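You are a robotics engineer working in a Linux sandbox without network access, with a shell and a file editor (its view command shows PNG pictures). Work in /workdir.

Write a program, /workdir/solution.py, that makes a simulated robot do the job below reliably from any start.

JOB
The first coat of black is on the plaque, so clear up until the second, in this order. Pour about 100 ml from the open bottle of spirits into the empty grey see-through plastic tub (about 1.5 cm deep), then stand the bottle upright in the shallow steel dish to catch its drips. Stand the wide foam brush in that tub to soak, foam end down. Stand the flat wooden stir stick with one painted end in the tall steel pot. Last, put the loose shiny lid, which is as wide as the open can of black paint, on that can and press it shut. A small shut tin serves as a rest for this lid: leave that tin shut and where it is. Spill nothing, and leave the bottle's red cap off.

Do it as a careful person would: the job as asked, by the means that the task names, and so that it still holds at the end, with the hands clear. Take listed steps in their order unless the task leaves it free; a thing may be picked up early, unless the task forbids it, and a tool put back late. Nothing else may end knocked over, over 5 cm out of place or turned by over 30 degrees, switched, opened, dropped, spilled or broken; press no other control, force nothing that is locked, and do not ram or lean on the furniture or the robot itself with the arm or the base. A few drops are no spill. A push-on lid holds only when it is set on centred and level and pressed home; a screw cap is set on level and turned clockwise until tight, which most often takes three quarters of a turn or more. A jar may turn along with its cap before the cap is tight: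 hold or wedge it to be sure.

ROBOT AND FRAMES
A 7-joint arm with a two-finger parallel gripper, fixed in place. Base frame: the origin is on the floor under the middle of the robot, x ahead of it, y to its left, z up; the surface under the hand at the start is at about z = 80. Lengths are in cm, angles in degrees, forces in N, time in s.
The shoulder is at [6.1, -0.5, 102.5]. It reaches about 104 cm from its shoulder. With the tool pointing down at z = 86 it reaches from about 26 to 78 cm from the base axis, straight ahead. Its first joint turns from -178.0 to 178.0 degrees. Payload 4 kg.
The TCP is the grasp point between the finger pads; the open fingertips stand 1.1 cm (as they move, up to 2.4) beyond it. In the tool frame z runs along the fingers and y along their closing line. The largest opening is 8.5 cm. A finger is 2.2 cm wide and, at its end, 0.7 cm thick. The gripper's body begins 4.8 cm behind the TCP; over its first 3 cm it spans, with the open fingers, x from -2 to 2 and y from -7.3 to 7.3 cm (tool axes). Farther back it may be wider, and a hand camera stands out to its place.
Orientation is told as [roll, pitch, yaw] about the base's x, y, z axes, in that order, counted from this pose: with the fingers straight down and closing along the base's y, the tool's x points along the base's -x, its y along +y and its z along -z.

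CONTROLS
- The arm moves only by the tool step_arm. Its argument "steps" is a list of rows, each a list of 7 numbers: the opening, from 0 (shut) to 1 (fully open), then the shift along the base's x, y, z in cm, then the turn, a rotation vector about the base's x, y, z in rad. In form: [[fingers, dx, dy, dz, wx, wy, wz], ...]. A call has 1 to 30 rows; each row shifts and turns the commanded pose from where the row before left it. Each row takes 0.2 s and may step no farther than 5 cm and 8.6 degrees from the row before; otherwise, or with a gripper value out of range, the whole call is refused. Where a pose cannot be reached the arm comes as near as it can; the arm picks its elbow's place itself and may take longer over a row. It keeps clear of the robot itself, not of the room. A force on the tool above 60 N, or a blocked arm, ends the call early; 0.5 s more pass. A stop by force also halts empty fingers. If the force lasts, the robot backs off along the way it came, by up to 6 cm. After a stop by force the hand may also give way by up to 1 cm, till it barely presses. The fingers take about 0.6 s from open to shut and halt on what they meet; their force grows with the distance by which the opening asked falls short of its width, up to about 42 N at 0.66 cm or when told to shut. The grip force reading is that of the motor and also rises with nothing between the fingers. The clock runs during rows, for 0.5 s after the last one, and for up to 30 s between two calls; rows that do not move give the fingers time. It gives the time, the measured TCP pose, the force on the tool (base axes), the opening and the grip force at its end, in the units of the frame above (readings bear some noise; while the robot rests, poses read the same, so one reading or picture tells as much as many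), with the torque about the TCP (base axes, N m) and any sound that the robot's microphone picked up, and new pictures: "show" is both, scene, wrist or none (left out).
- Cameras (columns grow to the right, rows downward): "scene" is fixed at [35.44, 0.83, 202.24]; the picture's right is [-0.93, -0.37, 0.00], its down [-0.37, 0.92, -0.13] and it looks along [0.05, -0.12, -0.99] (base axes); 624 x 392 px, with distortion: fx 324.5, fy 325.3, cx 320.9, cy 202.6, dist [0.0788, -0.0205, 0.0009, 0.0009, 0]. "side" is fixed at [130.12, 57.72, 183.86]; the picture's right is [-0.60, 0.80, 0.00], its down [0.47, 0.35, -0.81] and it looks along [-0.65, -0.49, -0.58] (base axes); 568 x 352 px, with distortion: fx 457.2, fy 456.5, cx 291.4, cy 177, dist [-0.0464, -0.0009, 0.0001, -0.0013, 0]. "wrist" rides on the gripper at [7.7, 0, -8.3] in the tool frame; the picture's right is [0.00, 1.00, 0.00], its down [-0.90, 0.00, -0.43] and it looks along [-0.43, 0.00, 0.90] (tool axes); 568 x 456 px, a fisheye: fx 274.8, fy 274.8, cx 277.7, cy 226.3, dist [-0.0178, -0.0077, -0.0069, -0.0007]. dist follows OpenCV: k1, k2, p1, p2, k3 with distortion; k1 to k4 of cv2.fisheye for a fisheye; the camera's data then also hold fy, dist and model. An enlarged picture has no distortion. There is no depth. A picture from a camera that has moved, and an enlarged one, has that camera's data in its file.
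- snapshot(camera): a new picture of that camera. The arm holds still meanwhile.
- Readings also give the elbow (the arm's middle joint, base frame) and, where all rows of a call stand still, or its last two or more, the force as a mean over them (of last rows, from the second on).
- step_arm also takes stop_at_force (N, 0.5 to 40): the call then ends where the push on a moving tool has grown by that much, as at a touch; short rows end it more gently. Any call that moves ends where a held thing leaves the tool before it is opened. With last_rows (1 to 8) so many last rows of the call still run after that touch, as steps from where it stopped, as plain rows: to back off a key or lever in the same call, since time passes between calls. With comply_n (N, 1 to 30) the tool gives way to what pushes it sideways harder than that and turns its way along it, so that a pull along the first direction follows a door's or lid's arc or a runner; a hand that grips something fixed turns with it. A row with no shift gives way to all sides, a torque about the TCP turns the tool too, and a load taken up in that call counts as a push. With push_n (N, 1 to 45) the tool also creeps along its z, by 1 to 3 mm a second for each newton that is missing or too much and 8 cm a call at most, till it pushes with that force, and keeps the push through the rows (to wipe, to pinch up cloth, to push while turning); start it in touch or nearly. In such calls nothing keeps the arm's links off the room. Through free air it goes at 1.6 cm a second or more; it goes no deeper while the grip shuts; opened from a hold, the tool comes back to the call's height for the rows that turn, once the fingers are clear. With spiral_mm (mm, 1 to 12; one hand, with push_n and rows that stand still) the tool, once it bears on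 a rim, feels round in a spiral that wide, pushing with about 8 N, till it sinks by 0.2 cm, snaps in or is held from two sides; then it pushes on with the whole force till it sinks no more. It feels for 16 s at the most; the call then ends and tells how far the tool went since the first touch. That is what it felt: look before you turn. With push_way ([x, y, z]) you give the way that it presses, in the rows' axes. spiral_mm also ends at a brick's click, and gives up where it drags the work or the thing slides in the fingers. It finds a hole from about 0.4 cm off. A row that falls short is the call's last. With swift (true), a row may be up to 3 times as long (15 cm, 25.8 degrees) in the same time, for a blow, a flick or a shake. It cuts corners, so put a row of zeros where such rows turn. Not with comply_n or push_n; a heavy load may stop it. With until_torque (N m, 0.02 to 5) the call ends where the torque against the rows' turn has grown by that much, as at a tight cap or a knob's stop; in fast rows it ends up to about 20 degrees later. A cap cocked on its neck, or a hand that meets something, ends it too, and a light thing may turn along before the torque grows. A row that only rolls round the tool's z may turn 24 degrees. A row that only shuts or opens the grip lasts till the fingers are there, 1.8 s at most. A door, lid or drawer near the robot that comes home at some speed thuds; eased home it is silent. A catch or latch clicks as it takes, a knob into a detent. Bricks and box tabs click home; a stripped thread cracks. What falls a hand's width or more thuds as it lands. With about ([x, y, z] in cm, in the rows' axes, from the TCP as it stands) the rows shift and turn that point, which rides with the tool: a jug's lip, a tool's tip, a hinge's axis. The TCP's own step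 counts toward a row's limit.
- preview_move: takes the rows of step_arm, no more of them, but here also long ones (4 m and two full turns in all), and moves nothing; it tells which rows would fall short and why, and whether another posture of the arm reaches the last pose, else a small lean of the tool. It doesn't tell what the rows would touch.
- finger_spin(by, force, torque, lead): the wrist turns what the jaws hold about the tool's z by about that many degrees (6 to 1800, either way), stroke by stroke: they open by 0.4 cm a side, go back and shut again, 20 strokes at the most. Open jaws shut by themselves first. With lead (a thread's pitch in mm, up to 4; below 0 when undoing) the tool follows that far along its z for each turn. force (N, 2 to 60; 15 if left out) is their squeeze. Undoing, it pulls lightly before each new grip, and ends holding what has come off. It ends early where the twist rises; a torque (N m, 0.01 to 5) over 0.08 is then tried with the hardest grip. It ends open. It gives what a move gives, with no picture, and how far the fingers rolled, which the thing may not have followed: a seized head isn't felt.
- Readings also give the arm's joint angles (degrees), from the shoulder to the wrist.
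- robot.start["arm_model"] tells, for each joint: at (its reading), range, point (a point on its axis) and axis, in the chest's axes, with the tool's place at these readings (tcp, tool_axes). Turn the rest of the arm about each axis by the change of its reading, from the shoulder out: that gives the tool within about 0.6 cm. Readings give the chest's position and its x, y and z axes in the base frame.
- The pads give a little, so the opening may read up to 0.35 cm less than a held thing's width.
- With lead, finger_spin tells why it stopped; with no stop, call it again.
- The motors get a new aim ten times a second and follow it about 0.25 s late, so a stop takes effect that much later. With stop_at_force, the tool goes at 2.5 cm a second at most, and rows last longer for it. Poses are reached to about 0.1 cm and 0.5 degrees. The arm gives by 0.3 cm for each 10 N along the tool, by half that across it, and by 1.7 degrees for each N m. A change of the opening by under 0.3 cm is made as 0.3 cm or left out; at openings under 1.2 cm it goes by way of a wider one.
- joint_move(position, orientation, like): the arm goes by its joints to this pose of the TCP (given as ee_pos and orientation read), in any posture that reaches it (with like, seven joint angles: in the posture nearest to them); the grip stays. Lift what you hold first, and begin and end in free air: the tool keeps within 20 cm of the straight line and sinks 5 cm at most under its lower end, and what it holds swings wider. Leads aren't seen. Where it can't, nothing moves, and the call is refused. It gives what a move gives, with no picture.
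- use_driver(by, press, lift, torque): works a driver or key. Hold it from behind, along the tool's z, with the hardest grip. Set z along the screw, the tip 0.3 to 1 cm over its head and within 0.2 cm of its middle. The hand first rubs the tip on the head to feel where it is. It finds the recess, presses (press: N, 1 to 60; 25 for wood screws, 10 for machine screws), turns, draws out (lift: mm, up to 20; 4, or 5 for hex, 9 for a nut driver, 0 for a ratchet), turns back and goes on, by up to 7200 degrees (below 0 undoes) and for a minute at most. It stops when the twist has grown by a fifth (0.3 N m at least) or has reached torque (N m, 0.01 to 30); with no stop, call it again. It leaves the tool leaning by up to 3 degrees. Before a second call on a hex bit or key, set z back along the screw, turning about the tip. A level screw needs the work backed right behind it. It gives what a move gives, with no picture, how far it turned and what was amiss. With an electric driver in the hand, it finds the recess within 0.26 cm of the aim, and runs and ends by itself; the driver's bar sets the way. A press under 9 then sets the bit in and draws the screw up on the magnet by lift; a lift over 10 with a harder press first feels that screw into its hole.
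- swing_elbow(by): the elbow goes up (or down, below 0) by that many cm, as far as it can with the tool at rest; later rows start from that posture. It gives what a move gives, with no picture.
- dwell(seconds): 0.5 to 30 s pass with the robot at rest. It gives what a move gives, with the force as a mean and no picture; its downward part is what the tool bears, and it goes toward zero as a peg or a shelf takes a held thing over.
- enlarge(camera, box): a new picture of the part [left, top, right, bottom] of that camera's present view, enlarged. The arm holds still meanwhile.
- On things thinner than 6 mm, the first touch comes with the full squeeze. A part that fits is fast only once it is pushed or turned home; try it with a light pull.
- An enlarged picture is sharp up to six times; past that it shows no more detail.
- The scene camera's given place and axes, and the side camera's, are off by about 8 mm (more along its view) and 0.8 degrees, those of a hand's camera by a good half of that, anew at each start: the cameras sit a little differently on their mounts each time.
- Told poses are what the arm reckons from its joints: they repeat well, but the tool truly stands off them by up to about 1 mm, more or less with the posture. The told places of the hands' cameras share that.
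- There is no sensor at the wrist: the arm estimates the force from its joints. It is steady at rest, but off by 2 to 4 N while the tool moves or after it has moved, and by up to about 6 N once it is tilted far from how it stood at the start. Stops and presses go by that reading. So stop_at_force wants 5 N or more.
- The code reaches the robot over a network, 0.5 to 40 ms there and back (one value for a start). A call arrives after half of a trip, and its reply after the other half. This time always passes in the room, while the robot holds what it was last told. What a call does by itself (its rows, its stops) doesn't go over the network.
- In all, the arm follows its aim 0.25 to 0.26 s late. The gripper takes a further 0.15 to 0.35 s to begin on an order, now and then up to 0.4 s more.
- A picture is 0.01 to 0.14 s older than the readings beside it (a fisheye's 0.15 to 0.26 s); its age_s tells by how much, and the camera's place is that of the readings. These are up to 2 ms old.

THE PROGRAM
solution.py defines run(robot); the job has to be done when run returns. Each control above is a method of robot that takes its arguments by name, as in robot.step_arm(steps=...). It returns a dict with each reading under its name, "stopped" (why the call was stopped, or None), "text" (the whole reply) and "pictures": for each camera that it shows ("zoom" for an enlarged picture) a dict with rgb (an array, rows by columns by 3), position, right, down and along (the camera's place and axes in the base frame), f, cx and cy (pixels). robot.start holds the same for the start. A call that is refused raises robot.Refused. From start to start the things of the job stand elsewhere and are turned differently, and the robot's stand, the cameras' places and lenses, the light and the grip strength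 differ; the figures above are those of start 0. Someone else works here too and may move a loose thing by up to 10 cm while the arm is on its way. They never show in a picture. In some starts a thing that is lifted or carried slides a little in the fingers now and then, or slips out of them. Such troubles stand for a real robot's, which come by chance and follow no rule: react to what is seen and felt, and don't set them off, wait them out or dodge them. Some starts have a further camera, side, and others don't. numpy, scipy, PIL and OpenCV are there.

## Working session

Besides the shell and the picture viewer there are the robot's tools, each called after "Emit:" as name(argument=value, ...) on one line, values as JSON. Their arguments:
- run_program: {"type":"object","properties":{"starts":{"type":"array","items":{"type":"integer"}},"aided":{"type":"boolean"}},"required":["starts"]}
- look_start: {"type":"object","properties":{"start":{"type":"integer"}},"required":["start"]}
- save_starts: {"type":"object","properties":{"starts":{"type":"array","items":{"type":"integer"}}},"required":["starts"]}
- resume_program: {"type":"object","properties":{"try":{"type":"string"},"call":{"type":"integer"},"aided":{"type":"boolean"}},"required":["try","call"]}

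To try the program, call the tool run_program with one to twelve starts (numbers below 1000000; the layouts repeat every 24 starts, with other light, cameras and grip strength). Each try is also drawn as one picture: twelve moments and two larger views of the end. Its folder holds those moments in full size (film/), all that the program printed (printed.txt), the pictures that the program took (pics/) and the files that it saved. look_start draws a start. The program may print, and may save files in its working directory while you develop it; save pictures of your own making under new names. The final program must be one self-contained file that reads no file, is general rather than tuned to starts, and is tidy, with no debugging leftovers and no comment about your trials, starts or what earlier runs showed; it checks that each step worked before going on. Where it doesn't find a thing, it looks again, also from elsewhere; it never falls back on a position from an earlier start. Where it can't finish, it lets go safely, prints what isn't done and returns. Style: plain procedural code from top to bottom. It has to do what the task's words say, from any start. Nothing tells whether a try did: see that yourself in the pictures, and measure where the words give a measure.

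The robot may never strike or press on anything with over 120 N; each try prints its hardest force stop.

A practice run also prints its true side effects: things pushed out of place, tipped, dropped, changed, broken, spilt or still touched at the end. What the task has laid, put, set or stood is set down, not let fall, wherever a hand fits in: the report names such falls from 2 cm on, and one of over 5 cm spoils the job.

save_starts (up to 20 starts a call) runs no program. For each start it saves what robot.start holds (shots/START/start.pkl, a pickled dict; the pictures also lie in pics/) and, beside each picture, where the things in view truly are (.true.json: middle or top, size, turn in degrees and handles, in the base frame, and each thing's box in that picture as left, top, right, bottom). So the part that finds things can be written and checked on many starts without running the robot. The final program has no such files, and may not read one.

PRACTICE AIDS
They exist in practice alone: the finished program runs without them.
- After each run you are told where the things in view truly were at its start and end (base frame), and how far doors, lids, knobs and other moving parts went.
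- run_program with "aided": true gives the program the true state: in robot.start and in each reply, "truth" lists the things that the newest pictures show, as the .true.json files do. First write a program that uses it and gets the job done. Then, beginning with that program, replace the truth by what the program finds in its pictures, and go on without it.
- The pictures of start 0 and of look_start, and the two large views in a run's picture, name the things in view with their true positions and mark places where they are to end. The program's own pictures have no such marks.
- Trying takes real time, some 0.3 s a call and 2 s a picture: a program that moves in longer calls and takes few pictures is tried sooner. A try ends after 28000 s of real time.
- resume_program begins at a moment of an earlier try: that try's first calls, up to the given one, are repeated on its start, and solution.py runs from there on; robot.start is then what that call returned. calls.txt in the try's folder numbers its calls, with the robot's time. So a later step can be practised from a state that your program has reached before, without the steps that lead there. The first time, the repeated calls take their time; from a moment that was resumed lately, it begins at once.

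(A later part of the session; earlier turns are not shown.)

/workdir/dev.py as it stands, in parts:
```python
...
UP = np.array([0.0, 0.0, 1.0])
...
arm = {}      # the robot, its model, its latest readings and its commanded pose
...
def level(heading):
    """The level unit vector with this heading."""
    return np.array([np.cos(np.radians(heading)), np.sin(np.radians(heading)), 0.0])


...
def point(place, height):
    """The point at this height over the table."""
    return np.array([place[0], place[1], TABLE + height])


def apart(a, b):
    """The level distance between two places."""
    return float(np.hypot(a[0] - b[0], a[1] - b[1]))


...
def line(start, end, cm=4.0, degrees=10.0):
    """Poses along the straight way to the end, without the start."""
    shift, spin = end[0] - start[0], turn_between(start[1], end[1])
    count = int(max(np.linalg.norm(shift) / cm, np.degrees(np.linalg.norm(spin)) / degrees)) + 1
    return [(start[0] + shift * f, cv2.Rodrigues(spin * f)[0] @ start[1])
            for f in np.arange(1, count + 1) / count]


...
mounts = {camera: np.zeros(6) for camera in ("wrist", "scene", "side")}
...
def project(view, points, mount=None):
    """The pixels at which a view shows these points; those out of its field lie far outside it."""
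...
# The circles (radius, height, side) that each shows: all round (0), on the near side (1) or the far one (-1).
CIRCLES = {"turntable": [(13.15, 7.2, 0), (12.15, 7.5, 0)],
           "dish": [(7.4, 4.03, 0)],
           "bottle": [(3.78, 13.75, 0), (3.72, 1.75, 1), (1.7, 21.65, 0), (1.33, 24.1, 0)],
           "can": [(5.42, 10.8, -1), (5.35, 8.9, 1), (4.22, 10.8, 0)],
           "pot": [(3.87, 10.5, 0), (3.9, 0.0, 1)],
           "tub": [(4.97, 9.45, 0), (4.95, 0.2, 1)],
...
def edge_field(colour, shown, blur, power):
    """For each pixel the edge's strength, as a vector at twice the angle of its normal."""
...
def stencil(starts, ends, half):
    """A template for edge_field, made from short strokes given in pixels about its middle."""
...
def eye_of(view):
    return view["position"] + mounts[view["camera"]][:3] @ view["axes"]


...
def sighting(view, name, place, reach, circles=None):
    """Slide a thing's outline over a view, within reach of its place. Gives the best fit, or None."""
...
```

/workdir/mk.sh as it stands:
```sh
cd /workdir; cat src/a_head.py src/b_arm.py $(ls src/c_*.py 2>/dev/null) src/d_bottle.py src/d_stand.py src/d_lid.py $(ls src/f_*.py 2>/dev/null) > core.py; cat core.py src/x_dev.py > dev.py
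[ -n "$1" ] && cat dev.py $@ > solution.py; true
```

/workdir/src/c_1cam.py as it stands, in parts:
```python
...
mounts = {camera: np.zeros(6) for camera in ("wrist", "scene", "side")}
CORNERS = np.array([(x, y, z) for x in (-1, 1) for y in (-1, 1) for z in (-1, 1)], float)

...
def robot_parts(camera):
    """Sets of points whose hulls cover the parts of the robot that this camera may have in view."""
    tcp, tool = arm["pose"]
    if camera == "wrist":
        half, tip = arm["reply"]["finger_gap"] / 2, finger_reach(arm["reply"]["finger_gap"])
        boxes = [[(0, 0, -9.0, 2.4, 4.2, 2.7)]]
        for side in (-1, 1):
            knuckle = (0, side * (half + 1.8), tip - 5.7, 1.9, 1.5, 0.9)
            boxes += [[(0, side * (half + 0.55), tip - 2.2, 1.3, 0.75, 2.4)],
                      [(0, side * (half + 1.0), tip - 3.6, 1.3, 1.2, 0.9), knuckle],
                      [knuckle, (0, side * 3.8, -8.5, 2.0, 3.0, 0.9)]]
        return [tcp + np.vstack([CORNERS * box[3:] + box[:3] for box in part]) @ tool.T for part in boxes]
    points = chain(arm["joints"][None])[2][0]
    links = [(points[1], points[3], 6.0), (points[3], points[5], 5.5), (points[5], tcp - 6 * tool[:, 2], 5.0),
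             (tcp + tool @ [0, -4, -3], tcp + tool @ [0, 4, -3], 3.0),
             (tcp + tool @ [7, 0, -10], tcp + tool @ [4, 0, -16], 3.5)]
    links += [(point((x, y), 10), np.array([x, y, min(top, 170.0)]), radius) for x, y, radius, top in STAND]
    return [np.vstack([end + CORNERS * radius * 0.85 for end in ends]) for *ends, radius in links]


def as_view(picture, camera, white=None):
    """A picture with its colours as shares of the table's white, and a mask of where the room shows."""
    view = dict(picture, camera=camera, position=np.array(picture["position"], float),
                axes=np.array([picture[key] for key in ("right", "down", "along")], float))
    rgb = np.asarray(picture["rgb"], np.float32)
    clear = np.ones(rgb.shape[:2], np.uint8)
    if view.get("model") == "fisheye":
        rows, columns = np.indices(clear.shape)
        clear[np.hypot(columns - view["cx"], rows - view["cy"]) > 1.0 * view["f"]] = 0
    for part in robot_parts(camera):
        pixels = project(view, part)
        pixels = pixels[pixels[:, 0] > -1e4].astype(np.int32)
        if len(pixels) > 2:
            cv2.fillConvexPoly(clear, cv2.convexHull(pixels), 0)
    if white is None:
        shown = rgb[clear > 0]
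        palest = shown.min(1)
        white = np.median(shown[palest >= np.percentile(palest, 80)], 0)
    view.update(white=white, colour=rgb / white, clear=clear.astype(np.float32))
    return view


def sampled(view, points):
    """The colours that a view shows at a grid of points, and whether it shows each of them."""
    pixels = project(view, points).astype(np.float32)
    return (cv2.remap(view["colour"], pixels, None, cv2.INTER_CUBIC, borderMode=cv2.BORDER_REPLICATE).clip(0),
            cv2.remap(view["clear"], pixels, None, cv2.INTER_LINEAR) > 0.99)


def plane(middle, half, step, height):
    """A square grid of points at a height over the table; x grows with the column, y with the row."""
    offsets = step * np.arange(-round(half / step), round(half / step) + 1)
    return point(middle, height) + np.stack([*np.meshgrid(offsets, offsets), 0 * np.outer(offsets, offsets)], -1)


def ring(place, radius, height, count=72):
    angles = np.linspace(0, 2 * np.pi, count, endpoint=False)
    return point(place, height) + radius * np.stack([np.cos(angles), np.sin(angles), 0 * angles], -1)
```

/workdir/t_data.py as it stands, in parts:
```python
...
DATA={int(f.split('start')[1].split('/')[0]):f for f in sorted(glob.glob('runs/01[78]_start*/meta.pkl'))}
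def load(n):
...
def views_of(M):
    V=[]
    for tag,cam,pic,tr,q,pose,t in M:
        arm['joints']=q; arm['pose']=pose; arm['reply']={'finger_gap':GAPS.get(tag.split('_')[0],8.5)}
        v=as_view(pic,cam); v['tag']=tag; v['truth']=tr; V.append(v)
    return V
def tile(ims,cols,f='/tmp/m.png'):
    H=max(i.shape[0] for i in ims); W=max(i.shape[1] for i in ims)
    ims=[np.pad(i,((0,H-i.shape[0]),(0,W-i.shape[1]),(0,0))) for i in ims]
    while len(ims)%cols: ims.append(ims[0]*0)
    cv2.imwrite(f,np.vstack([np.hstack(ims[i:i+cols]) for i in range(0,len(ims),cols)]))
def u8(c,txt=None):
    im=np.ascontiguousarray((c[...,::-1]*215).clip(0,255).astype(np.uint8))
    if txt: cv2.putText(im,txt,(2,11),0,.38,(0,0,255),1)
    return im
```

```bash
cd /workdir
python - <<'EOF'
s=open('src/c_1cam.py').read()
s=s.replace('''    rgb = np.asarray(picture["rgb"], np.float32)
''','''    if camera == "wrist":
        view["position"] = arm["pose"][0] + arm["pose"][1] @ WRIST_CAMERA
    rgb = np.asarray(picture["rgb"], np.float32)
''')
s=s.replace('CORNERS =','WRIST_CAMERA = np.array([7.7, 0.0, -8.3])\nCORNERS =')
open('src/c_1cam.py','w').write(s)
EOF
cat > src/c_3find.py <<'EOF'


def between(values, low, high):
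    """From 0 at low to 1 at high."""
    return np.clip((values - low) / (high - low), 0.0, 1.0)


def tint(colour, kind):
    """How much each pixel is of this kind, from 0 to 1."""
    red, green, blue = np.moveaxis(colour, -1, 0)
    grey, most = colour.mean(-1), colour.max(-1)
    plain = between((most - colour.min(-1)) / (most + 0.15), 0.3, 0.2)
    if kind == "red":
        return between((red - np.maximum(green, blue)) / (red + 0.1), 0.1, 0.35)
    if kind == "blue":
        return between((blue - red) / (blue + 0.1), 0.12, 0.3)
    if kind == "wood":
        return between((red - blue) / (red + 0.1), 0.1, 0.22) * between(green / (red + 0.01), 0.5, 0.6)
    low, high = {"black": (-1, 0.22), "dark": (0.04, 0.45), "grey": (0.35, 0.78), "pale": (0.5, 9)}[kind]
    return plain * between(grey, low * 0.8, low * 1.2 + 1e-3 - (low < 0) * low) * between(grey, high * 1.15, high * 0.85)


# The colours that each shows: kind, inner and outer radius, height, and the share of it to expect there.
LOOKS = {"turntable": [("wood", 12.0, 13.0, 7.2, 0.7)],
         "dish": [("grey", 5.5, 7.0, 4.0, 0.4)],
         "bottle": [("blue", 3.3, 4.1, 13.2, 0.3), ("red", 1.2, 2.0, 21.7, 0.3)],
         "can": [("black", 0.0, 5.2, 10.8, 0.5)],
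         "pot": [("dark", 0.0, 3.4, 10.5, 0.7)],
         "tub": [("grey", 0.0, 4.5, 9.45, 0.7)],
         "lid": [("pale", 0.0, 4.0, 8.1, 0.5)]}
COARSE = 0.3


def likeness(view, name, middle, half):
    """Maps of how well the thing would fit at each place about the middle, and of how well that shows."""
    radius, height, _ = CIRCLES[name][0]
    grid = plane(middle, half, COARSE, height)
    colour, shown = sampled(view, grid)
    size = int(radius / COARSE) + 2
    circle = ring((0, 0), radius / COARSE, 0, 400)[:, :2]
    template = stencil(circle, np.roll(circle, 1, 0), size)
    field = edge_field(colour, shown, 1.0, 1.0)
    edges = sum(cv2.filter2D(field[..., k], -1, template[..., k]) for k in (0, 1))
    share = cv2.filter2D(shown.astype(np.float32), -1, np.linalg.norm(template, axis=2))
    score = edges / np.maximum(share, 0.6)
    distances = COARSE * np.hypot(*(np.indices(template.shape[:2]) - size))
    for kind, inner, outer, height, expected in LOOKS[name]:
        colour, shown = sampled(view, plane(middle, half, COARSE, height))
        band = ((distances >= inner) & (distances <= outer)).astype(np.float32)
        found, room = cv2.filter2D(np.dstack([tint(colour, kind), shown]) * shown[..., None], -1,
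                                   band / band.sum()).transpose(2, 0, 1)
        score *= 0.25 + 0.75 * np.minimum(found / np.maximum(room, 0.3) / expected, 1.0)
    rays = eye_of(view) - grid
    steep = rays[..., 2] / np.linalg.norm(rays, axis=2)
    return score, between(share, 0.45, 0.9) * between(steep, 0.3, 0.7)


def search(views, name, middle, half, slack):
    """The places about the middle where the views best agree on the thing, with their scores."""
    total, weights = 0.0, 0.3
    for view in views:
        score, weight = likeness(view, name, middle, half)
        size = 2 * round(slack[view["camera"]] / COARSE) + 1
        spread = cv2.dilate(score, cv2.getStructuringElement(cv2.MORPH_ELLIPSE, (size, size)))
        total, weights = total + weight * cv2.GaussianBlur(spread, (0, 0), size / 5), weights + weight
    scores = total / weights
    peaks = (scores == ndimage.maximum_filter(scores, 15)) & (scores > 0.05)
    places = plane(middle, half, COARSE, 0)[peaks][:, :2]
    return sorted(zip(scores[peaks], places), key=lambda pair: -pair[0])
EOF
sh mk.sh; cat > t_11.py <<'EOF'
from t_data import *
from multiprocessing import Pool
def job(n):
    cv2.setNumThreads(1)
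    M,P,T=load(n); V=views_of(M)
    V=[v for v in V if (v['camera']=='wrist' and v['tag'][:2] in('su','st') and v['tag']!='stick_above') or (v['camera']=='scene' and v['tag']=='survey4')]
    out=f'{n} '; t0=time.time()
    for k in CIRCLES:
        if k not in P: continue
        L=search(V,k,(35,-20),70,{'wrist':1.2,'scene':2.4,'side':2.4})
        good=[s for s,p in L if apart(p,P[k])<2.5]; bad=[(s,p) for s,p in L if apart(p,P[k])>=4]
        near=min(P,key=lambda j:apart(P[j],bad[0][1])) if bad else ''
        if bad and apart(P[near],bad[0][1])>8: near='-'
        out+=f"{k[:4]} {good[0] if good else 0:.2f}/{bad[0][0] if bad else 0:.2f}{near[:3]:3} e{min(apart(p,P[k]) for s,p in L):.1f}|"
    return out+f' {time.time()-t0:.0f}s'
if __name__=='__main__':
    for o in Pool(2).imap(job,list(DATA)): print(o)
EOF
OMP_NUM_THREADS=1 python t_11.py
```

```text
48 turn 0.77/0.24-   e1.0|dish 0.73/0.53tur e0.5|bott 0.25/0.00    e0.3|can 0.84/0.21-   e0.3|pot 0.79/0.43can e0.9|tub 0.67/0.65lid e0.6|lid 0.73/0.68tub e0.6| 10s
50 turn 0.72/0.17-   e0.4|dish 0.75/0.55tur e0.5|bott 0.00/0.07-   e129.1|can 0.79/0.23-   e0.4|pot 0.74/0.40-   e0.3|tub 0.64/0.59lid e0.2|lid 0.68/0.64tub e0.6| 11s
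51 dish 0.76/0.52-   e0.6|bott 0.27/0.05pot e0.7|can 0.82/0.37-   e0.4|pot 0.80/0.36-   e0.8|tub 0.65/0.64lid e0.3|lid 0.71/0.63tub e0.4| 8s
52 dish 0.79/0.55-   e0.4|bott 0.30/0.05pot e0.2|can 0.86/0.29-   e0.3|pot 0.80/0.38can e0.8|tub 0.63/0.71lid e0.4|lid 0.78/0.62tub e0.3| 12s
53 turn 0.80/0.21-   e0.5|dish 0.81/0.57tur e0.6|bott 0.24/0.06pot e0.6|can 0.85/0.28-   e1.3|pot 0.82/0.43can e0.6|tub 0.62/0.70lid e0.5|lid 0.77/0.63tub e0.4| 10s
54 turn 0.73/0.18-   e2.0|dish 0.70/0.50tur e0.8|bott 0.18/0.10can e0.5|can 0.78/0.34-   e1.4|pot 0.74/0.35can e0.7|tub 0.63/0.68lid e0.5|lid 0.74/0.63tub e0.5| 9s
55 turn 0.77/0.18-   e1.1|dish 0.77/0.51tur e0.3|bott 0.24/0.00    e0.1|can 0.82/0.34-   e0.3|pot 0.76/0.38bot e0.9|tub 0.64/0.66lid e0.9|lid 0.75/0.65tub e0.6| 13s
56 turn 0.77/0.20-   e0.8|dish 0.78/0.52tur e0.3|bott 0.31/0.06can e0.1|can 0.79/0.26-   e0.5|pot 0.81/0.32can e0.9|tub 0.63/0.71lid e0.1|lid 0.79/0.67tub e0.4| 9s
57 turn 0.73/0.25-   e0.5|dish 0.74/0.51tur e0.9|bott 0.22/0.00    e0.4|can 0.83/0.31-   e0.9|pot 0.62/0.34can e0.7|tub 0.53/0.67lid e0.5|lid 0.75/0.50tub e0.6| 10s
58 turn 0.81/0.25-   e0.4|dish 0.41/0.48tur e1.2|bott 0.25/0.08-   e1.8|can 0.80/0.27-   e0.9|pot 0.79/0.36can e0.7|tub 0.54/0.64lid e1.1|lid 0.70/0.52tub e0.3| 9s
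59 turn 0.78/0.22-   e1.4|dish 0.75/0.50tur e0.2|bott 0.24/0.05-   e0.3|can 0.82/0.37-   e1.1|pot 0.75/0.40-   e0.5|tub 0.70/0.60lid e0.4|lid 0.68/0.66tub e0.6| 9s
60 turn 0.75/0.26-   e0.1|dish 0.72/0.55tur e0.6|bott 0.30/0.10can e0.3|can 0.84/0.37-   e0.3|pot 0.80/0.40-   e0.0|tub 0.67/0.68lid e0.3|lid 0.77/0.62tub e0.3| 11s
61 turn 0.79/0.22-   e0.6|dish 0.71/0.50tur e0.6|bott 0.26/0.06pot e0.6|can 0.85/0.28-   e0.6|pot 0.83/0.36can e0.5|tub 0.65/0.67lid e0.3|lid 0.75/0.63tub e0.6| 9s
62 turn 0.77/0.22-   e0.4|dish 0.72/0.44tur e0.9|bott 0.17/0.09can e1.5|can 0.82/0.39-   e0.8|pot 0.79/0.40can e0.3|tub 0.64/0.63lid e1.1|lid 0.67/0.57tub e0.2| 9s
63 turn 0.73/0.28-   e0.9|dish 0.73/0.49tur e0.2|bott 0.22/0.00    e1.0|can 0.75/0.38-   e0.7|pot 0.66/0.39can e0.3|tub 0.60/0.64lid e0.3|lid 0.73/0.61tub e0.1| 8s
64 turn 0.81/0.26-   e0.9|dish 0.78/0.50tur e0.4|bott 0.34/0.07can e1.2|can 0.78/0.32-   e1.4|pot 0.81/0.43-   e0.6|tub 0.60/0.70lid e1.0|lid 0.74/0.53tub e0.1| 9s
65 dish 0.75/0.49-   e0.2|bott 0.28/0.00    e0.8|can 0.78/0.38-   e0.3|pot 0.74/0.39-   e0.3|tub 0.65/0.64lid e0.5|lid 0.72/0.57tub e0.6| 8s
66 turn 0.73/0.22-   e0.5|dish 0.70/0.53tur e0.1|bott 0.30/0.06-   e0.7|can 0.82/0.25-   e0.6|pot 0.75/0.36can e0.3|tub 0.60/0.58lid e0.5|lid 0.66/0.63tub e0.3| 10s
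67 turn 0.76/0.25-   e1.2|dish 0.75/0.48tur e0.2|bott 0.22/0.05bru e0.5|can 0.83/0.34-   e0.3|pot 0.71/0.38can e0.9|tub 0.60/0.61lid e0.2|lid 0.71/0.58tub e0.4| 9s
68 turn 0.84/0.25-   e0.3|dish 0.77/0.55tur e0.1|bott 0.30/0.08-   e0.5|can 0.88/0.36-   e0.6|pot 0.87/0.38bot e0.2|tub 0.58/0.64lid e0.1|lid 0.74/0.49tub e0.3| 10s
69 turn 0.80/0.18-   e0.5|dish 0.77/0.54tur e0.3|bott 0.34/0.06-   e0.1|can 0.88/0.25-   e0.3|pot 0.83/0.34can e0.2|tub 0.66/0.64lid e0.4|lid 0.76/0.63tub e0.4| 10s
70 dish 0.79/0.51-   e0.2|bott 0.24/0.00    e0.2|can 0.78/0.30-   e0.8|pot 0.81/0.36bot e0.5|tub 0.63/0.67lid e0.5|lid 0.77/0.66tub e0.4| 9s
71 turn 0.80/0.18-   e0.4|dish 0.76/0.49tur e0.2|bott 0.31/0.05pot e0.5|can 0.84/0.37-   e0.8|pot 0.80/0.39can e0.4|tub 0.61/0.62lid e0.4|lid 0.71/0.54tub e0.1| 10s
75 turn 0.79/0.25-   e0.8|dish 0.75/0.52tur e0.1|bott 0.36/0.00    e0.4|can 0.75/0.29-   e0.5|pot 0.67/0.39-   e0.6|tub 0.64/0.68lid e0.2|lid 0.75/0.57tub e0.4| 10s
```

```bash
cd /workdir && cat > t_12.py <<'EOF'
from t_data import *
ims=[]
for n,k in ((50,'bottle'),(54,'bottle'),(62,'bottle'),(58,'dish')):
    M,P,T=load(n); V=views_of(M); row=[]; print(n,P[k])
    V=[v for v in V if (v['camera']=='wrist' and v['tag'][:2] in('su','st') and v['tag']!='stick_above') or (v['camera']=='scene' and v['tag']=='survey4') or v['camera']=='side']
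    for v in V:
        c,ok=sampled(v,plane(P[k],12,.1,CIRCLES[k][0][1])); sc,w=likeness(v,k,P[k],12); 
        if ok[80:160,80:160].mean()>.3:
            im=u8(c*(.5+.5*ok[...,None]),f"{v['tag']} {v['camera'][:2]} {sc[32:49,32:49].max():.2f} w{w[40,40]:.2f}"); row.append(im)
    ims+=(row+[row[0]*0]*7)[:7]
tile(ims,7)
EOF
python t_12.py
```

```text
50 [60.4 52.6]
54 [ 57.6 -25.4]
62 [ 72.3 -20.7]
58 [25.8 48.5]
```

View /tmp/m.png

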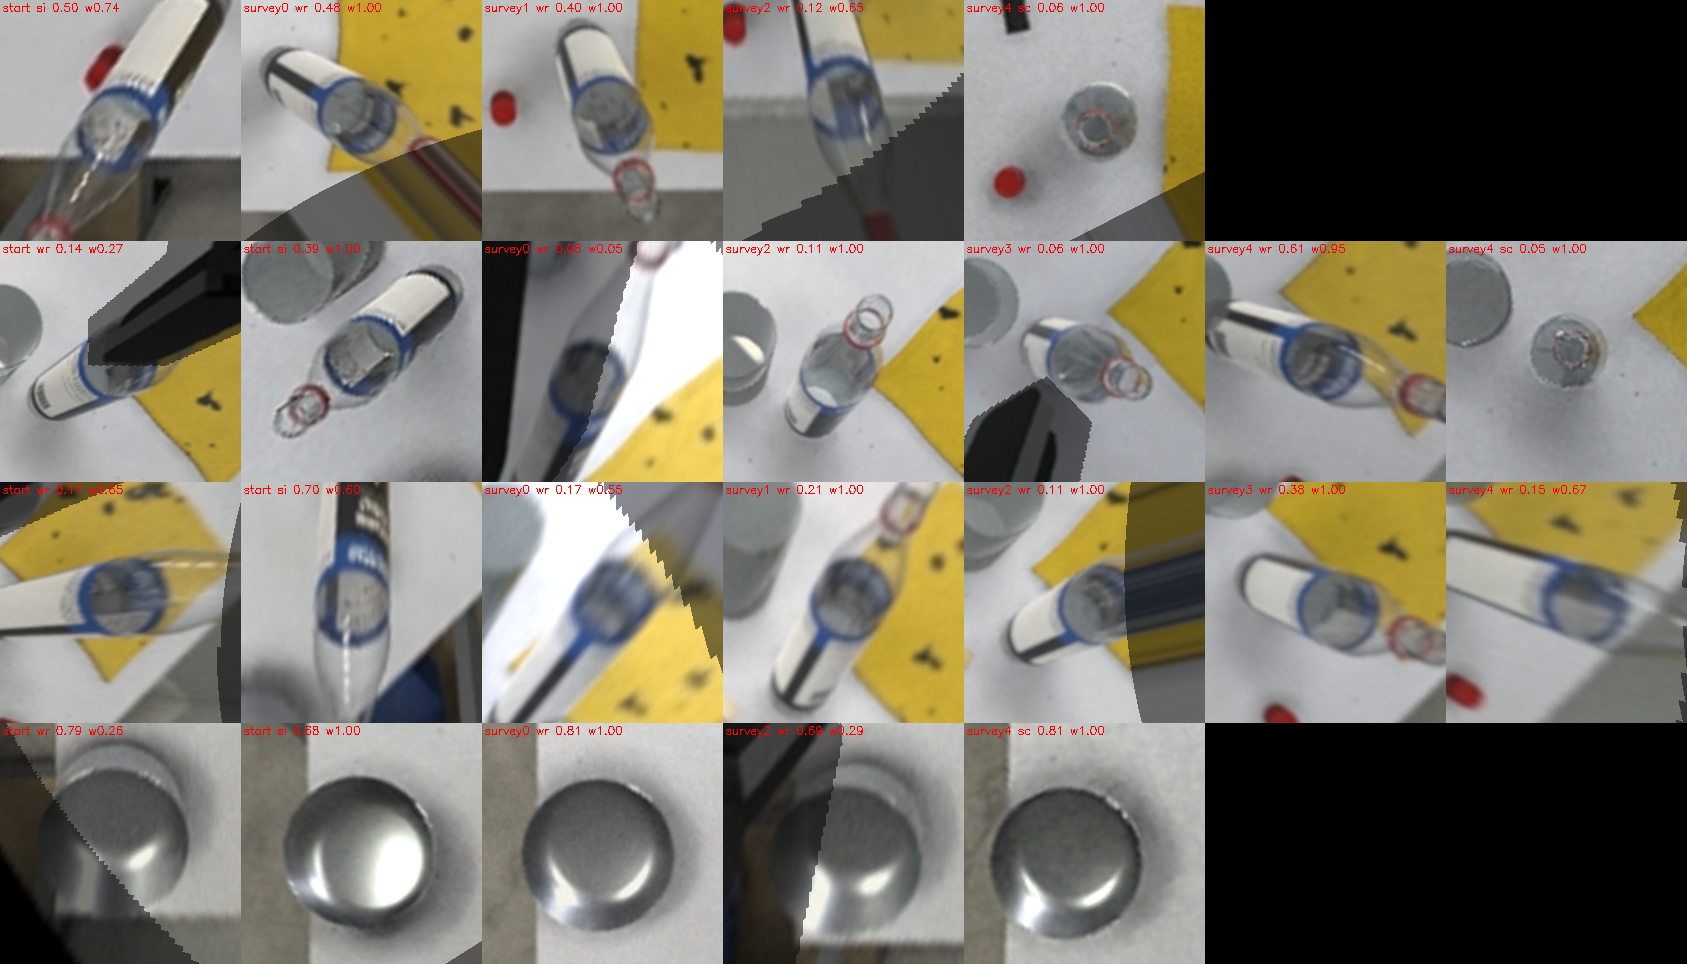

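```bash
cd /workdir && cat > src/c_3find.py <<'EOF'


# The colours that each shows: kind, inner and outer radius, height, and the share of it to expect there.
LOOKS = {"turntable": [("wood", 12.0, 13.0, 7.2, 0.7)],
         "dish": [("grey", 5.5, 7.0, 4.0, 0.4)],
         "bottle": [("blue", 3.3, 4.1, 13.2, 0.25), ("red", 1.2, 2.0, 21.7, 0.2)],
         "can": [("black", 0.0, 5.2, 10.8, 0.5)],
         "pot": [("dark", 0.0, 3.4, 10.5, 0.7)],
         "tub": [("grey", 0.0, 4.5, 9.45, 0.8), ("even", 0.0, 4.0, 9.45, 0.8)],
         "lid": [("bright", 0.0, 4.0, 8.1, 0.15), ("uneven", 2.5, 4.4, 8.1, 0.5)]}
GREYS = {"black": (-9, 0.22), "dark": (0.04, 0.45), "grey": (0.33, 0.78), "bright": (0.8, 9)}
COARSE = 0.3


def between(values, low, high):
    """From 0 at low to 1 at high."""
    return np.clip((values - low) / (high - low), 0.0, 1.0)


def tint(colour, kind):
    """How much each pixel is of this kind, from 0 to 1."""
    red, green, blue = cv2.split(colour)
    grey = (red + green + blue) / 3
    if kind == "red":
        return between((red - np.maximum(green, blue)) / (red + 0.1), 0.1, 0.35)
    if kind == "blue":
        return between((blue - red) / (blue + 0.1), 0.12, 0.3)
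    if kind == "wood":
        return between((red - blue) / (red + 0.1), 0.1, 0.22) * between(green / (red + 0.01), 0.5, 0.6)
    if kind in ("even", "uneven"):
        range_ = cv2.morphologyEx(cv2.blur(grey, (2, 2)), cv2.MORPH_GRADIENT, np.ones((3, 3), np.uint8))
        return between(range_, *((0.09, 0.05) if kind == "even" else (0.05, 0.09)))
    low, high = GREYS[kind]
    plain = between((np.abs(red - green) + np.abs(green - blue)) / (grey + 0.15), 0.35, 0.25)
    return plain * between(grey, low - 0.04, low + 0.04) * between(grey, high + 0.04, high - 0.04)


def likeness(view, name, middle, half):
    """Maps of how well the thing would fit at each place about the middle, and of how well that shows."""
    radius, height, _ = CIRCLES[name][0]
    grid = plane(middle, half, COARSE, height)
    colour, shown = sampled(view, grid)
    size = int(radius / COARSE) + 2
    circle = ring((0, 0), radius / COARSE, 0, 400)[:, :2]
    template = stencil(circle, np.roll(circle, 1, 0), size)
    field = edge_field(colour, shown, 1.0, 1.0)
    edges = sum(cv2.filter2D(field[..., k], -1, template[..., k]) for k in (0, 1))
    share = cv2.filter2D(shown.astype(np.float32), -1, np.linalg.norm(template, axis=2))
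    score = edges / np.maximum(share, 0.6)
    distances = COARSE * np.hypot(*(np.indices(template.shape[:2]) - size))
    for kind, inner, outer, at, expected in LOOKS[name]:
        if abs(at - height) > 0.1:
            colour, shown = sampled(view, plane(middle, half, COARSE, at))
        band = ((distances >= inner) & (distances <= outer)).astype(np.float32)
        found, room = cv2.split(cv2.filter2D(np.dstack([tint(colour, kind) * shown, shown]), -1, band / band.sum()))
        score *= 0.25 + 0.75 * np.minimum(found / np.maximum(room, 0.3) / expected, 1.0)
    rays = eye_of(view) - grid
    return score, between(share, 0.45, 0.9) * between(rays[..., 2] / np.linalg.norm(rays, axis=2), 0.3, 0.7)


def search(views, name, middle, half, slack):
    """The places about the middle where the views best agree on the thing, with their scores."""
    total, weights = 0.0, 0.3
    for view in views:
        score, weight = likeness(view, name, middle, half)
        size = 2 * round(slack * (1 if view["camera"] == "wrist" else 2) / COARSE) + 1
        spread = cv2.dilate(score, cv2.getStructuringElement(cv2.MORPH_ELLIPSE, (size, size)))
        total, weights = total + weight * cv2.GaussianBlur(spread, (0, 0), size / 5), weights + weight
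    scores = total / weights
    peaks = (scores == ndimage.maximum_filter(scores, 15)) & (scores > 0.05)
    places = plane(middle, half, COARSE, 0)[peaks][:, :2]
    return sorted(zip(scores[peaks], places), key=lambda pair: -pair[0])


def misfit(sight, place, mount=None):
    return (project(sight["view"], point(place, sight["height"]), mount) - sight["pixel"]) / sight["doubt"]


def calibrate(sights, places):
    """Fit the cameras' mounts and the things' places to the sightings. Gives the places."""
    cameras, names = list(mounts), list(places)
    spread = np.array([0.35, 0.35, 0.8, 0.007, 0.007, 0.005]) * np.array([[1.0], [1.7], [1.7]])

    def unpacked(values):
        return dict(zip(cameras, values[:18].reshape(3, 6) * spread)), dict(zip(names, values[18:].reshape(-1, 2)))

    def misfits(values):
        fits, spots = unpacked(values)
        errors = np.array([misfit(sight, spots[sight["name"]], fits[sight["view"]["camera"]]) for sight in sights])
        return np.concatenate([(errors / (1 + (errors ** 2).sum(1, keepdims=True) / 4) ** 0.35).ravel(), values[:18]])

    first = np.concatenate([(np.array([mounts[camera] for camera in cameras]) / spread).ravel(), *places.values()])
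    fits, spots = unpacked(optimize.least_squares(misfits, first, max_nfev=40).x)
    mounts.update(fits)
    return spots
EOF
sh mk.sh; cat > t_11.py <<'EOF'
from t_data import *
from multiprocessing import Pool
def job(n):
    cv2.setNumThreads(1)
    for m in mounts.values(): m[:]=0
    M,P,T=load(n); V=views_of(M); A=V
    V=[v for v in V if (v['camera']=='wrist' and v['tag'][:2] in('su','st') and v['tag']!='stick_above') or (v['camera']=='scene' and v['tag']=='survey4')]
    out=f'{n} '; t0=time.time(); F={}
    for k in CIRCLES:
        L=search(V,k,(25,-10),80,1.2); L=[(s,p) for s,p in L if all(apart(p,q)>CIRCLES[j][0][0]+2 for j,q in F.items())]
        F[k]=L[0][1]
        if k not in P: continue
        good=[s for s,p in L if apart(p,P[k])<2.5]; bad=[(s,p) for s,p in L if apart(p,P[k])>=4]
        near=min(P,key=lambda j:apart(P[j],bad[0][1])) if bad else ''
        if bad and apart(P[near],bad[0][1])>8: near='-'
        if k in('bottle','tub','lid','dish'): out+=f"{k[:4]} {good[0] if good else 0:.2f}/{bad[0][0] if bad else 0:.2f}{near[:3]:3}|"
    F.pop('turntable'); F0=dict(F)
    for VV in (V,[v for v in A if v['tag']!='lid_ready' and (v['camera']!='scene' or v['tag']=='survey4')]):
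        for reach in (1.5,.5):
            S=[s for v in VV for k in F for s in [sighting(v,k,F[k],reach*(1 if v['camera']=='wrist' else 2))] if s and s['score']>.1]
            F=calibrate(S,F)
        out+=' '+' '.join(f'{apart(F[k],P[k]):.2f}' for k in F)+f" m{np.linalg.norm(mounts['wrist'][:3]-CAL[n]['wrist'][:3]):.2f} ||"
    return out+f' {time.time()-t0:.0f}s',F0
CAL={r[0]:r[1] for r in pickle.load(open('cal2.pkl','rb'))}
if __name__=='__main__':
    for o,F in Pool(2).imap(job,list(DATA)): print(o,flush=True)
EOF
OMP_NUM_THREADS=1 python t_11.py
```

```text
48 dish 0.74/0.32tub|bott 0.27/0.08-  |tub 0.67/0.37lid|lid 0.72/0.24-  | 0.11 0.16 0.01 0.07 0.03 0.02 m0.22 || 0.10 0.08 0.04 0.07 0.05 0.05 m0.12 || 20s
50 dish 0.79/0.39tub|bott 0.31/0.09-  |tub 0.63/0.34lid|lid 0.71/0.31-  | 0.09 0.21 0.18 0.03 0.07 0.08 m0.19 || 0.06 0.14 0.14 0.03 0.09 0.10 m0.15 || 18s
51 dish 0.77/0.37lid|bott 0.34/0.14-  |tub 0.62/0.38lid|lid 0.75/0.31-  | 0.08 0.25 0.17 0.08 0.15 0.16 m0.26 || 0.07 0.21 0.16 0.06 0.15 0.15 m0.23 || 18s
52 dish 0.78/0.35lid|bott 0.32/0.09-  |tub 0.61/0.37lid|lid 0.78/0.28bru| 0.04 0.25 0.08 0.09 0.08 0.10 m0.35 || 0.06 0.23 0.09 0.08 0.09 0.10 m0.36 || 17s
53 dish 0.81/0.34lid|bott 0.28/0.10-  |tub 0.60/0.37lid|lid 0.77/0.27-  | 0.09 0.08 0.08 0.07 0.10 0.06 m0.11 || 0.09 0.04 0.03 0.07 0.05 0.04 m0.09 || 15s
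54 dish 0.70/0.35lid|bott 0.20/0.10can|tub 0.62/0.35lid|lid 0.75/0.27-  | 0.04 0.12 0.13 0.09 0.06 0.13 m0.18 || 0.03 0.07 0.11 0.14 0.03 0.13 m0.05 || 19s
55 dish 0.78/0.35lid|bott 0.31/0.15-  |tub 0.62/0.35lid|lid 0.76/0.31-  | 0.17 0.13 0.13 0.10 0.08 0.12 m0.30 || 0.18 0.13 0.14 0.07 0.10 0.04 m0.34 || 16s
56 dish 0.79/0.38lid|bott 0.38/0.15-  |tub 0.61/0.40lid|lid 0.79/0.26-  | 0.05 0.17 0.14 0.05 0.10 0.10 m0.16 || 0.04 0.16 0.18 0.03 0.11 0.06 m0.14 || 18s
57 dish 0.74/0.34lid|bott 0.26/0.17-  |tub 0.52/0.36lid|lid 0.75/0.25-  | 0.15 0.30 0.15 0.05 0.17 0.06 m0.25 || 0.14 0.14 0.17 0.03 0.14 0.05 m0.18 || 19s
58 dish 0.67/0.32tub|bott 0.30/0.09-  |tub 0.50/0.33lid|lid 0.71/0.27-  | 0.19 0.44 0.26 0.23 0.25 0.19 m0.19 || 0.15 0.26 0.17 0.15 0.16 0.12 m0.09 || 19s
59 dish 0.77/0.32lid|bott 0.31/0.12-  |tub 0.67/0.32lid|lid 0.69/0.26-  | 0.07 0.10 0.18 0.03 0.18 0.05 m0.44 || 0.06 0.13 0.19 0.04 0.17 0.05 m0.34 || 19s
60 dish 0.74/0.33lid|bott 0.36/0.10can|tub 0.67/0.40lid|lid 0.77/0.21-  | 0.12 0.06 0.26 0.30 0.18 0.12 m0.08 || 0.11 0.07 0.33 0.32 0.23 0.13 m0.06 || 20s
61 dish 0.72/0.33can|bott 0.33/0.08-  |tub 0.65/0.39lid|lid 0.74/0.26bru| 0.03 0.06 0.10 0.09 0.09 0.15 m0.18 || 0.03 0.10 0.06 0.04 0.06 0.10 m0.11 || 21s
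62 dish 0.73/0.31lid|bott 0.21/0.14-  |tub 0.64/0.35lid|lid 0.67/0.25-  | 0.34 0.15 0.23 0.06 0.13 0.07 m0.14 || 0.32 0.14 0.16 0.07 0.10 0.10 m0.17 || 19s
63 dish 0.74/0.33lid|bott 0.30/0.09-  |tub 0.60/0.35lid|lid 0.73/0.30-  | 0.17 0.23 0.13 0.27 0.06 0.10 m0.14 || 0.17 0.10 0.12 0.22 0.05 0.15 m0.10 || 23s
64 dish 0.78/0.34lid|bott 0.39/0.09-  |tub 0.60/0.44lid|lid 0.74/0.29-  | 0.18 0.21 0.15 0.14 0.17 0.18 m0.10 || 0.14 0.17 0.13 0.09 0.12 0.15 m0.06 || 20s
65 dish 0.75/0.34can|bott 0.35/0.09-  |tub 0.64/0.36lid|lid 0.71/0.29-  | 0.10 0.21 0.18 0.08 0.08 0.16 m0.12 || 0.10 0.19 0.11 0.07 0.06 0.09 m0.12 || 20s
66 dish 0.70/0.32tub|bott 0.33/0.07-  |tub 0.59/0.32lid|lid 0.68/0.34-  | 0.16 0.26 0.11 0.17 0.06 0.06 m0.09 || 0.13 0.18 0.13 0.12 0.08 0.06 m0.03 || 20s
67 dish 0.76/0.31can|bott 0.28/0.09-  |tub 0.60/0.34lid|lid 0.70/0.27-  | 0.11 0.16 0.14 0.08 0.09 0.02 m0.10 || 0.10 0.13 0.09 0.09 0.06 0.04 m0.05 || 19s
68 dish 0.79/0.34lid|bott 0.35/0.09-  |tub 0.57/0.34lid|lid 0.73/0.26-  | 0.19 0.29 0.28 0.14 0.24 0.16 m0.14 || 0.16 0.27 0.17 0.13 0.19 0.16 m0.05 || 20s
69 dish 0.79/0.29tub|bott 0.39/0.09-  |tub 0.66/0.31lid|lid 0.75/0.24-  | 0.21 0.28 0.22 0.09 0.17 0.07 m0.11 || 0.18 0.18 0.20 0.12 0.17 0.05 m0.07 || 17s
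70 dish 0.81/0.39lid|bott 0.31/0.12-  |tub 0.61/0.37lid|lid 0.76/0.26-  | 0.14 0.09 0.18 0.17 0.14 0.08 m0.08 || 0.07 0.07 0.12 0.17 0.12 0.11 m0.07 || 16s
71 dish 0.77/0.32pot|bott 0.39/0.11-  |tub 0.60/0.32lid|lid 0.71/0.23-  | 0.04 0.08 0.03 0.05 0.08 0.08 m0.14 || 0.09 0.14 0.15 0.07 0.09 0.10 m0.08 || 18s
75 dish 0.76/0.34lid|bott 0.43/0.08-  |tub 0.62/0.37lid|lid 0.76/0.25-  | 0.09 0.13 0.13 0.06 0.08 0.19 m0.08 || 0.09 0.17 0.22 0.07 0.09 0.17 m0.07 || 16s
```

```bash
cd /workdir
python - <<'EOF'
s=open('src/c_3find.py').read()
s=s.replace('("red", 1.2, 2.0, 21.7, 0.2)],','("red", 1.2, 2.0, 21.7, 0.2),\n                    ("pale", 4.5, 8.0, 0.0, 0.3)],')
s=s.replace('"grey": (0.33, 0.78), "bright"','"grey": (0.33, 0.78), "pale": (0.6, 9), "bright"')
open('src/c_3find.py','w').write(s)
EOF
sh mk.sh; cat > t_13.py <<'EOF'
from t_data import *
CAL={r[0]:r[1] for r in pickle.load(open('cal2.pkl','rb'))}
ims=[]
for n in (48,55,58,63,68,71):
    M,P,T=load(n); V=views_of(M)
    for k in mounts: mounts[k][:]=CAL[n][k]
    for k,h in(('brush',.7),('stick',.4)):
      a=level(T[k]['yaw']); b=np.cross(UP,a); G=point(P[k],h)+np.arange(-17,17,.08)[None,:,None]*a+np.arange(-5,5,.08)[:,None,None]*b
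      best=max((v for v in V if v['tag'].startswith('survey') and v['camera']=='wrist'),key=lambda v:sampled(v,G)[1].mean()-apart(v['position'],P[k])/300)
      for v in [v for v in V if v['tag']==k+'_above']+[best]:
        c,ok=sampled(v,G); im=u8(c*(.5+.5*ok[...,None]),f"{n} {v['tag']} tilt {T[k]['tilt']}")
        for x in range(-15,16,5): cv2.line(im,(int((x+17)/.08),115),(int((x+17)/.08),125),(0,0,255))
        ims.append(im); ims.append(u8(np.dstack([tint(c,'wood'),tint(c,'pale'),tint(c,'dark')+tint(c,'black')]))) if v is best else 0
tile(ims,3)
EOF
python t_13.py
```

```text
(no output)
```

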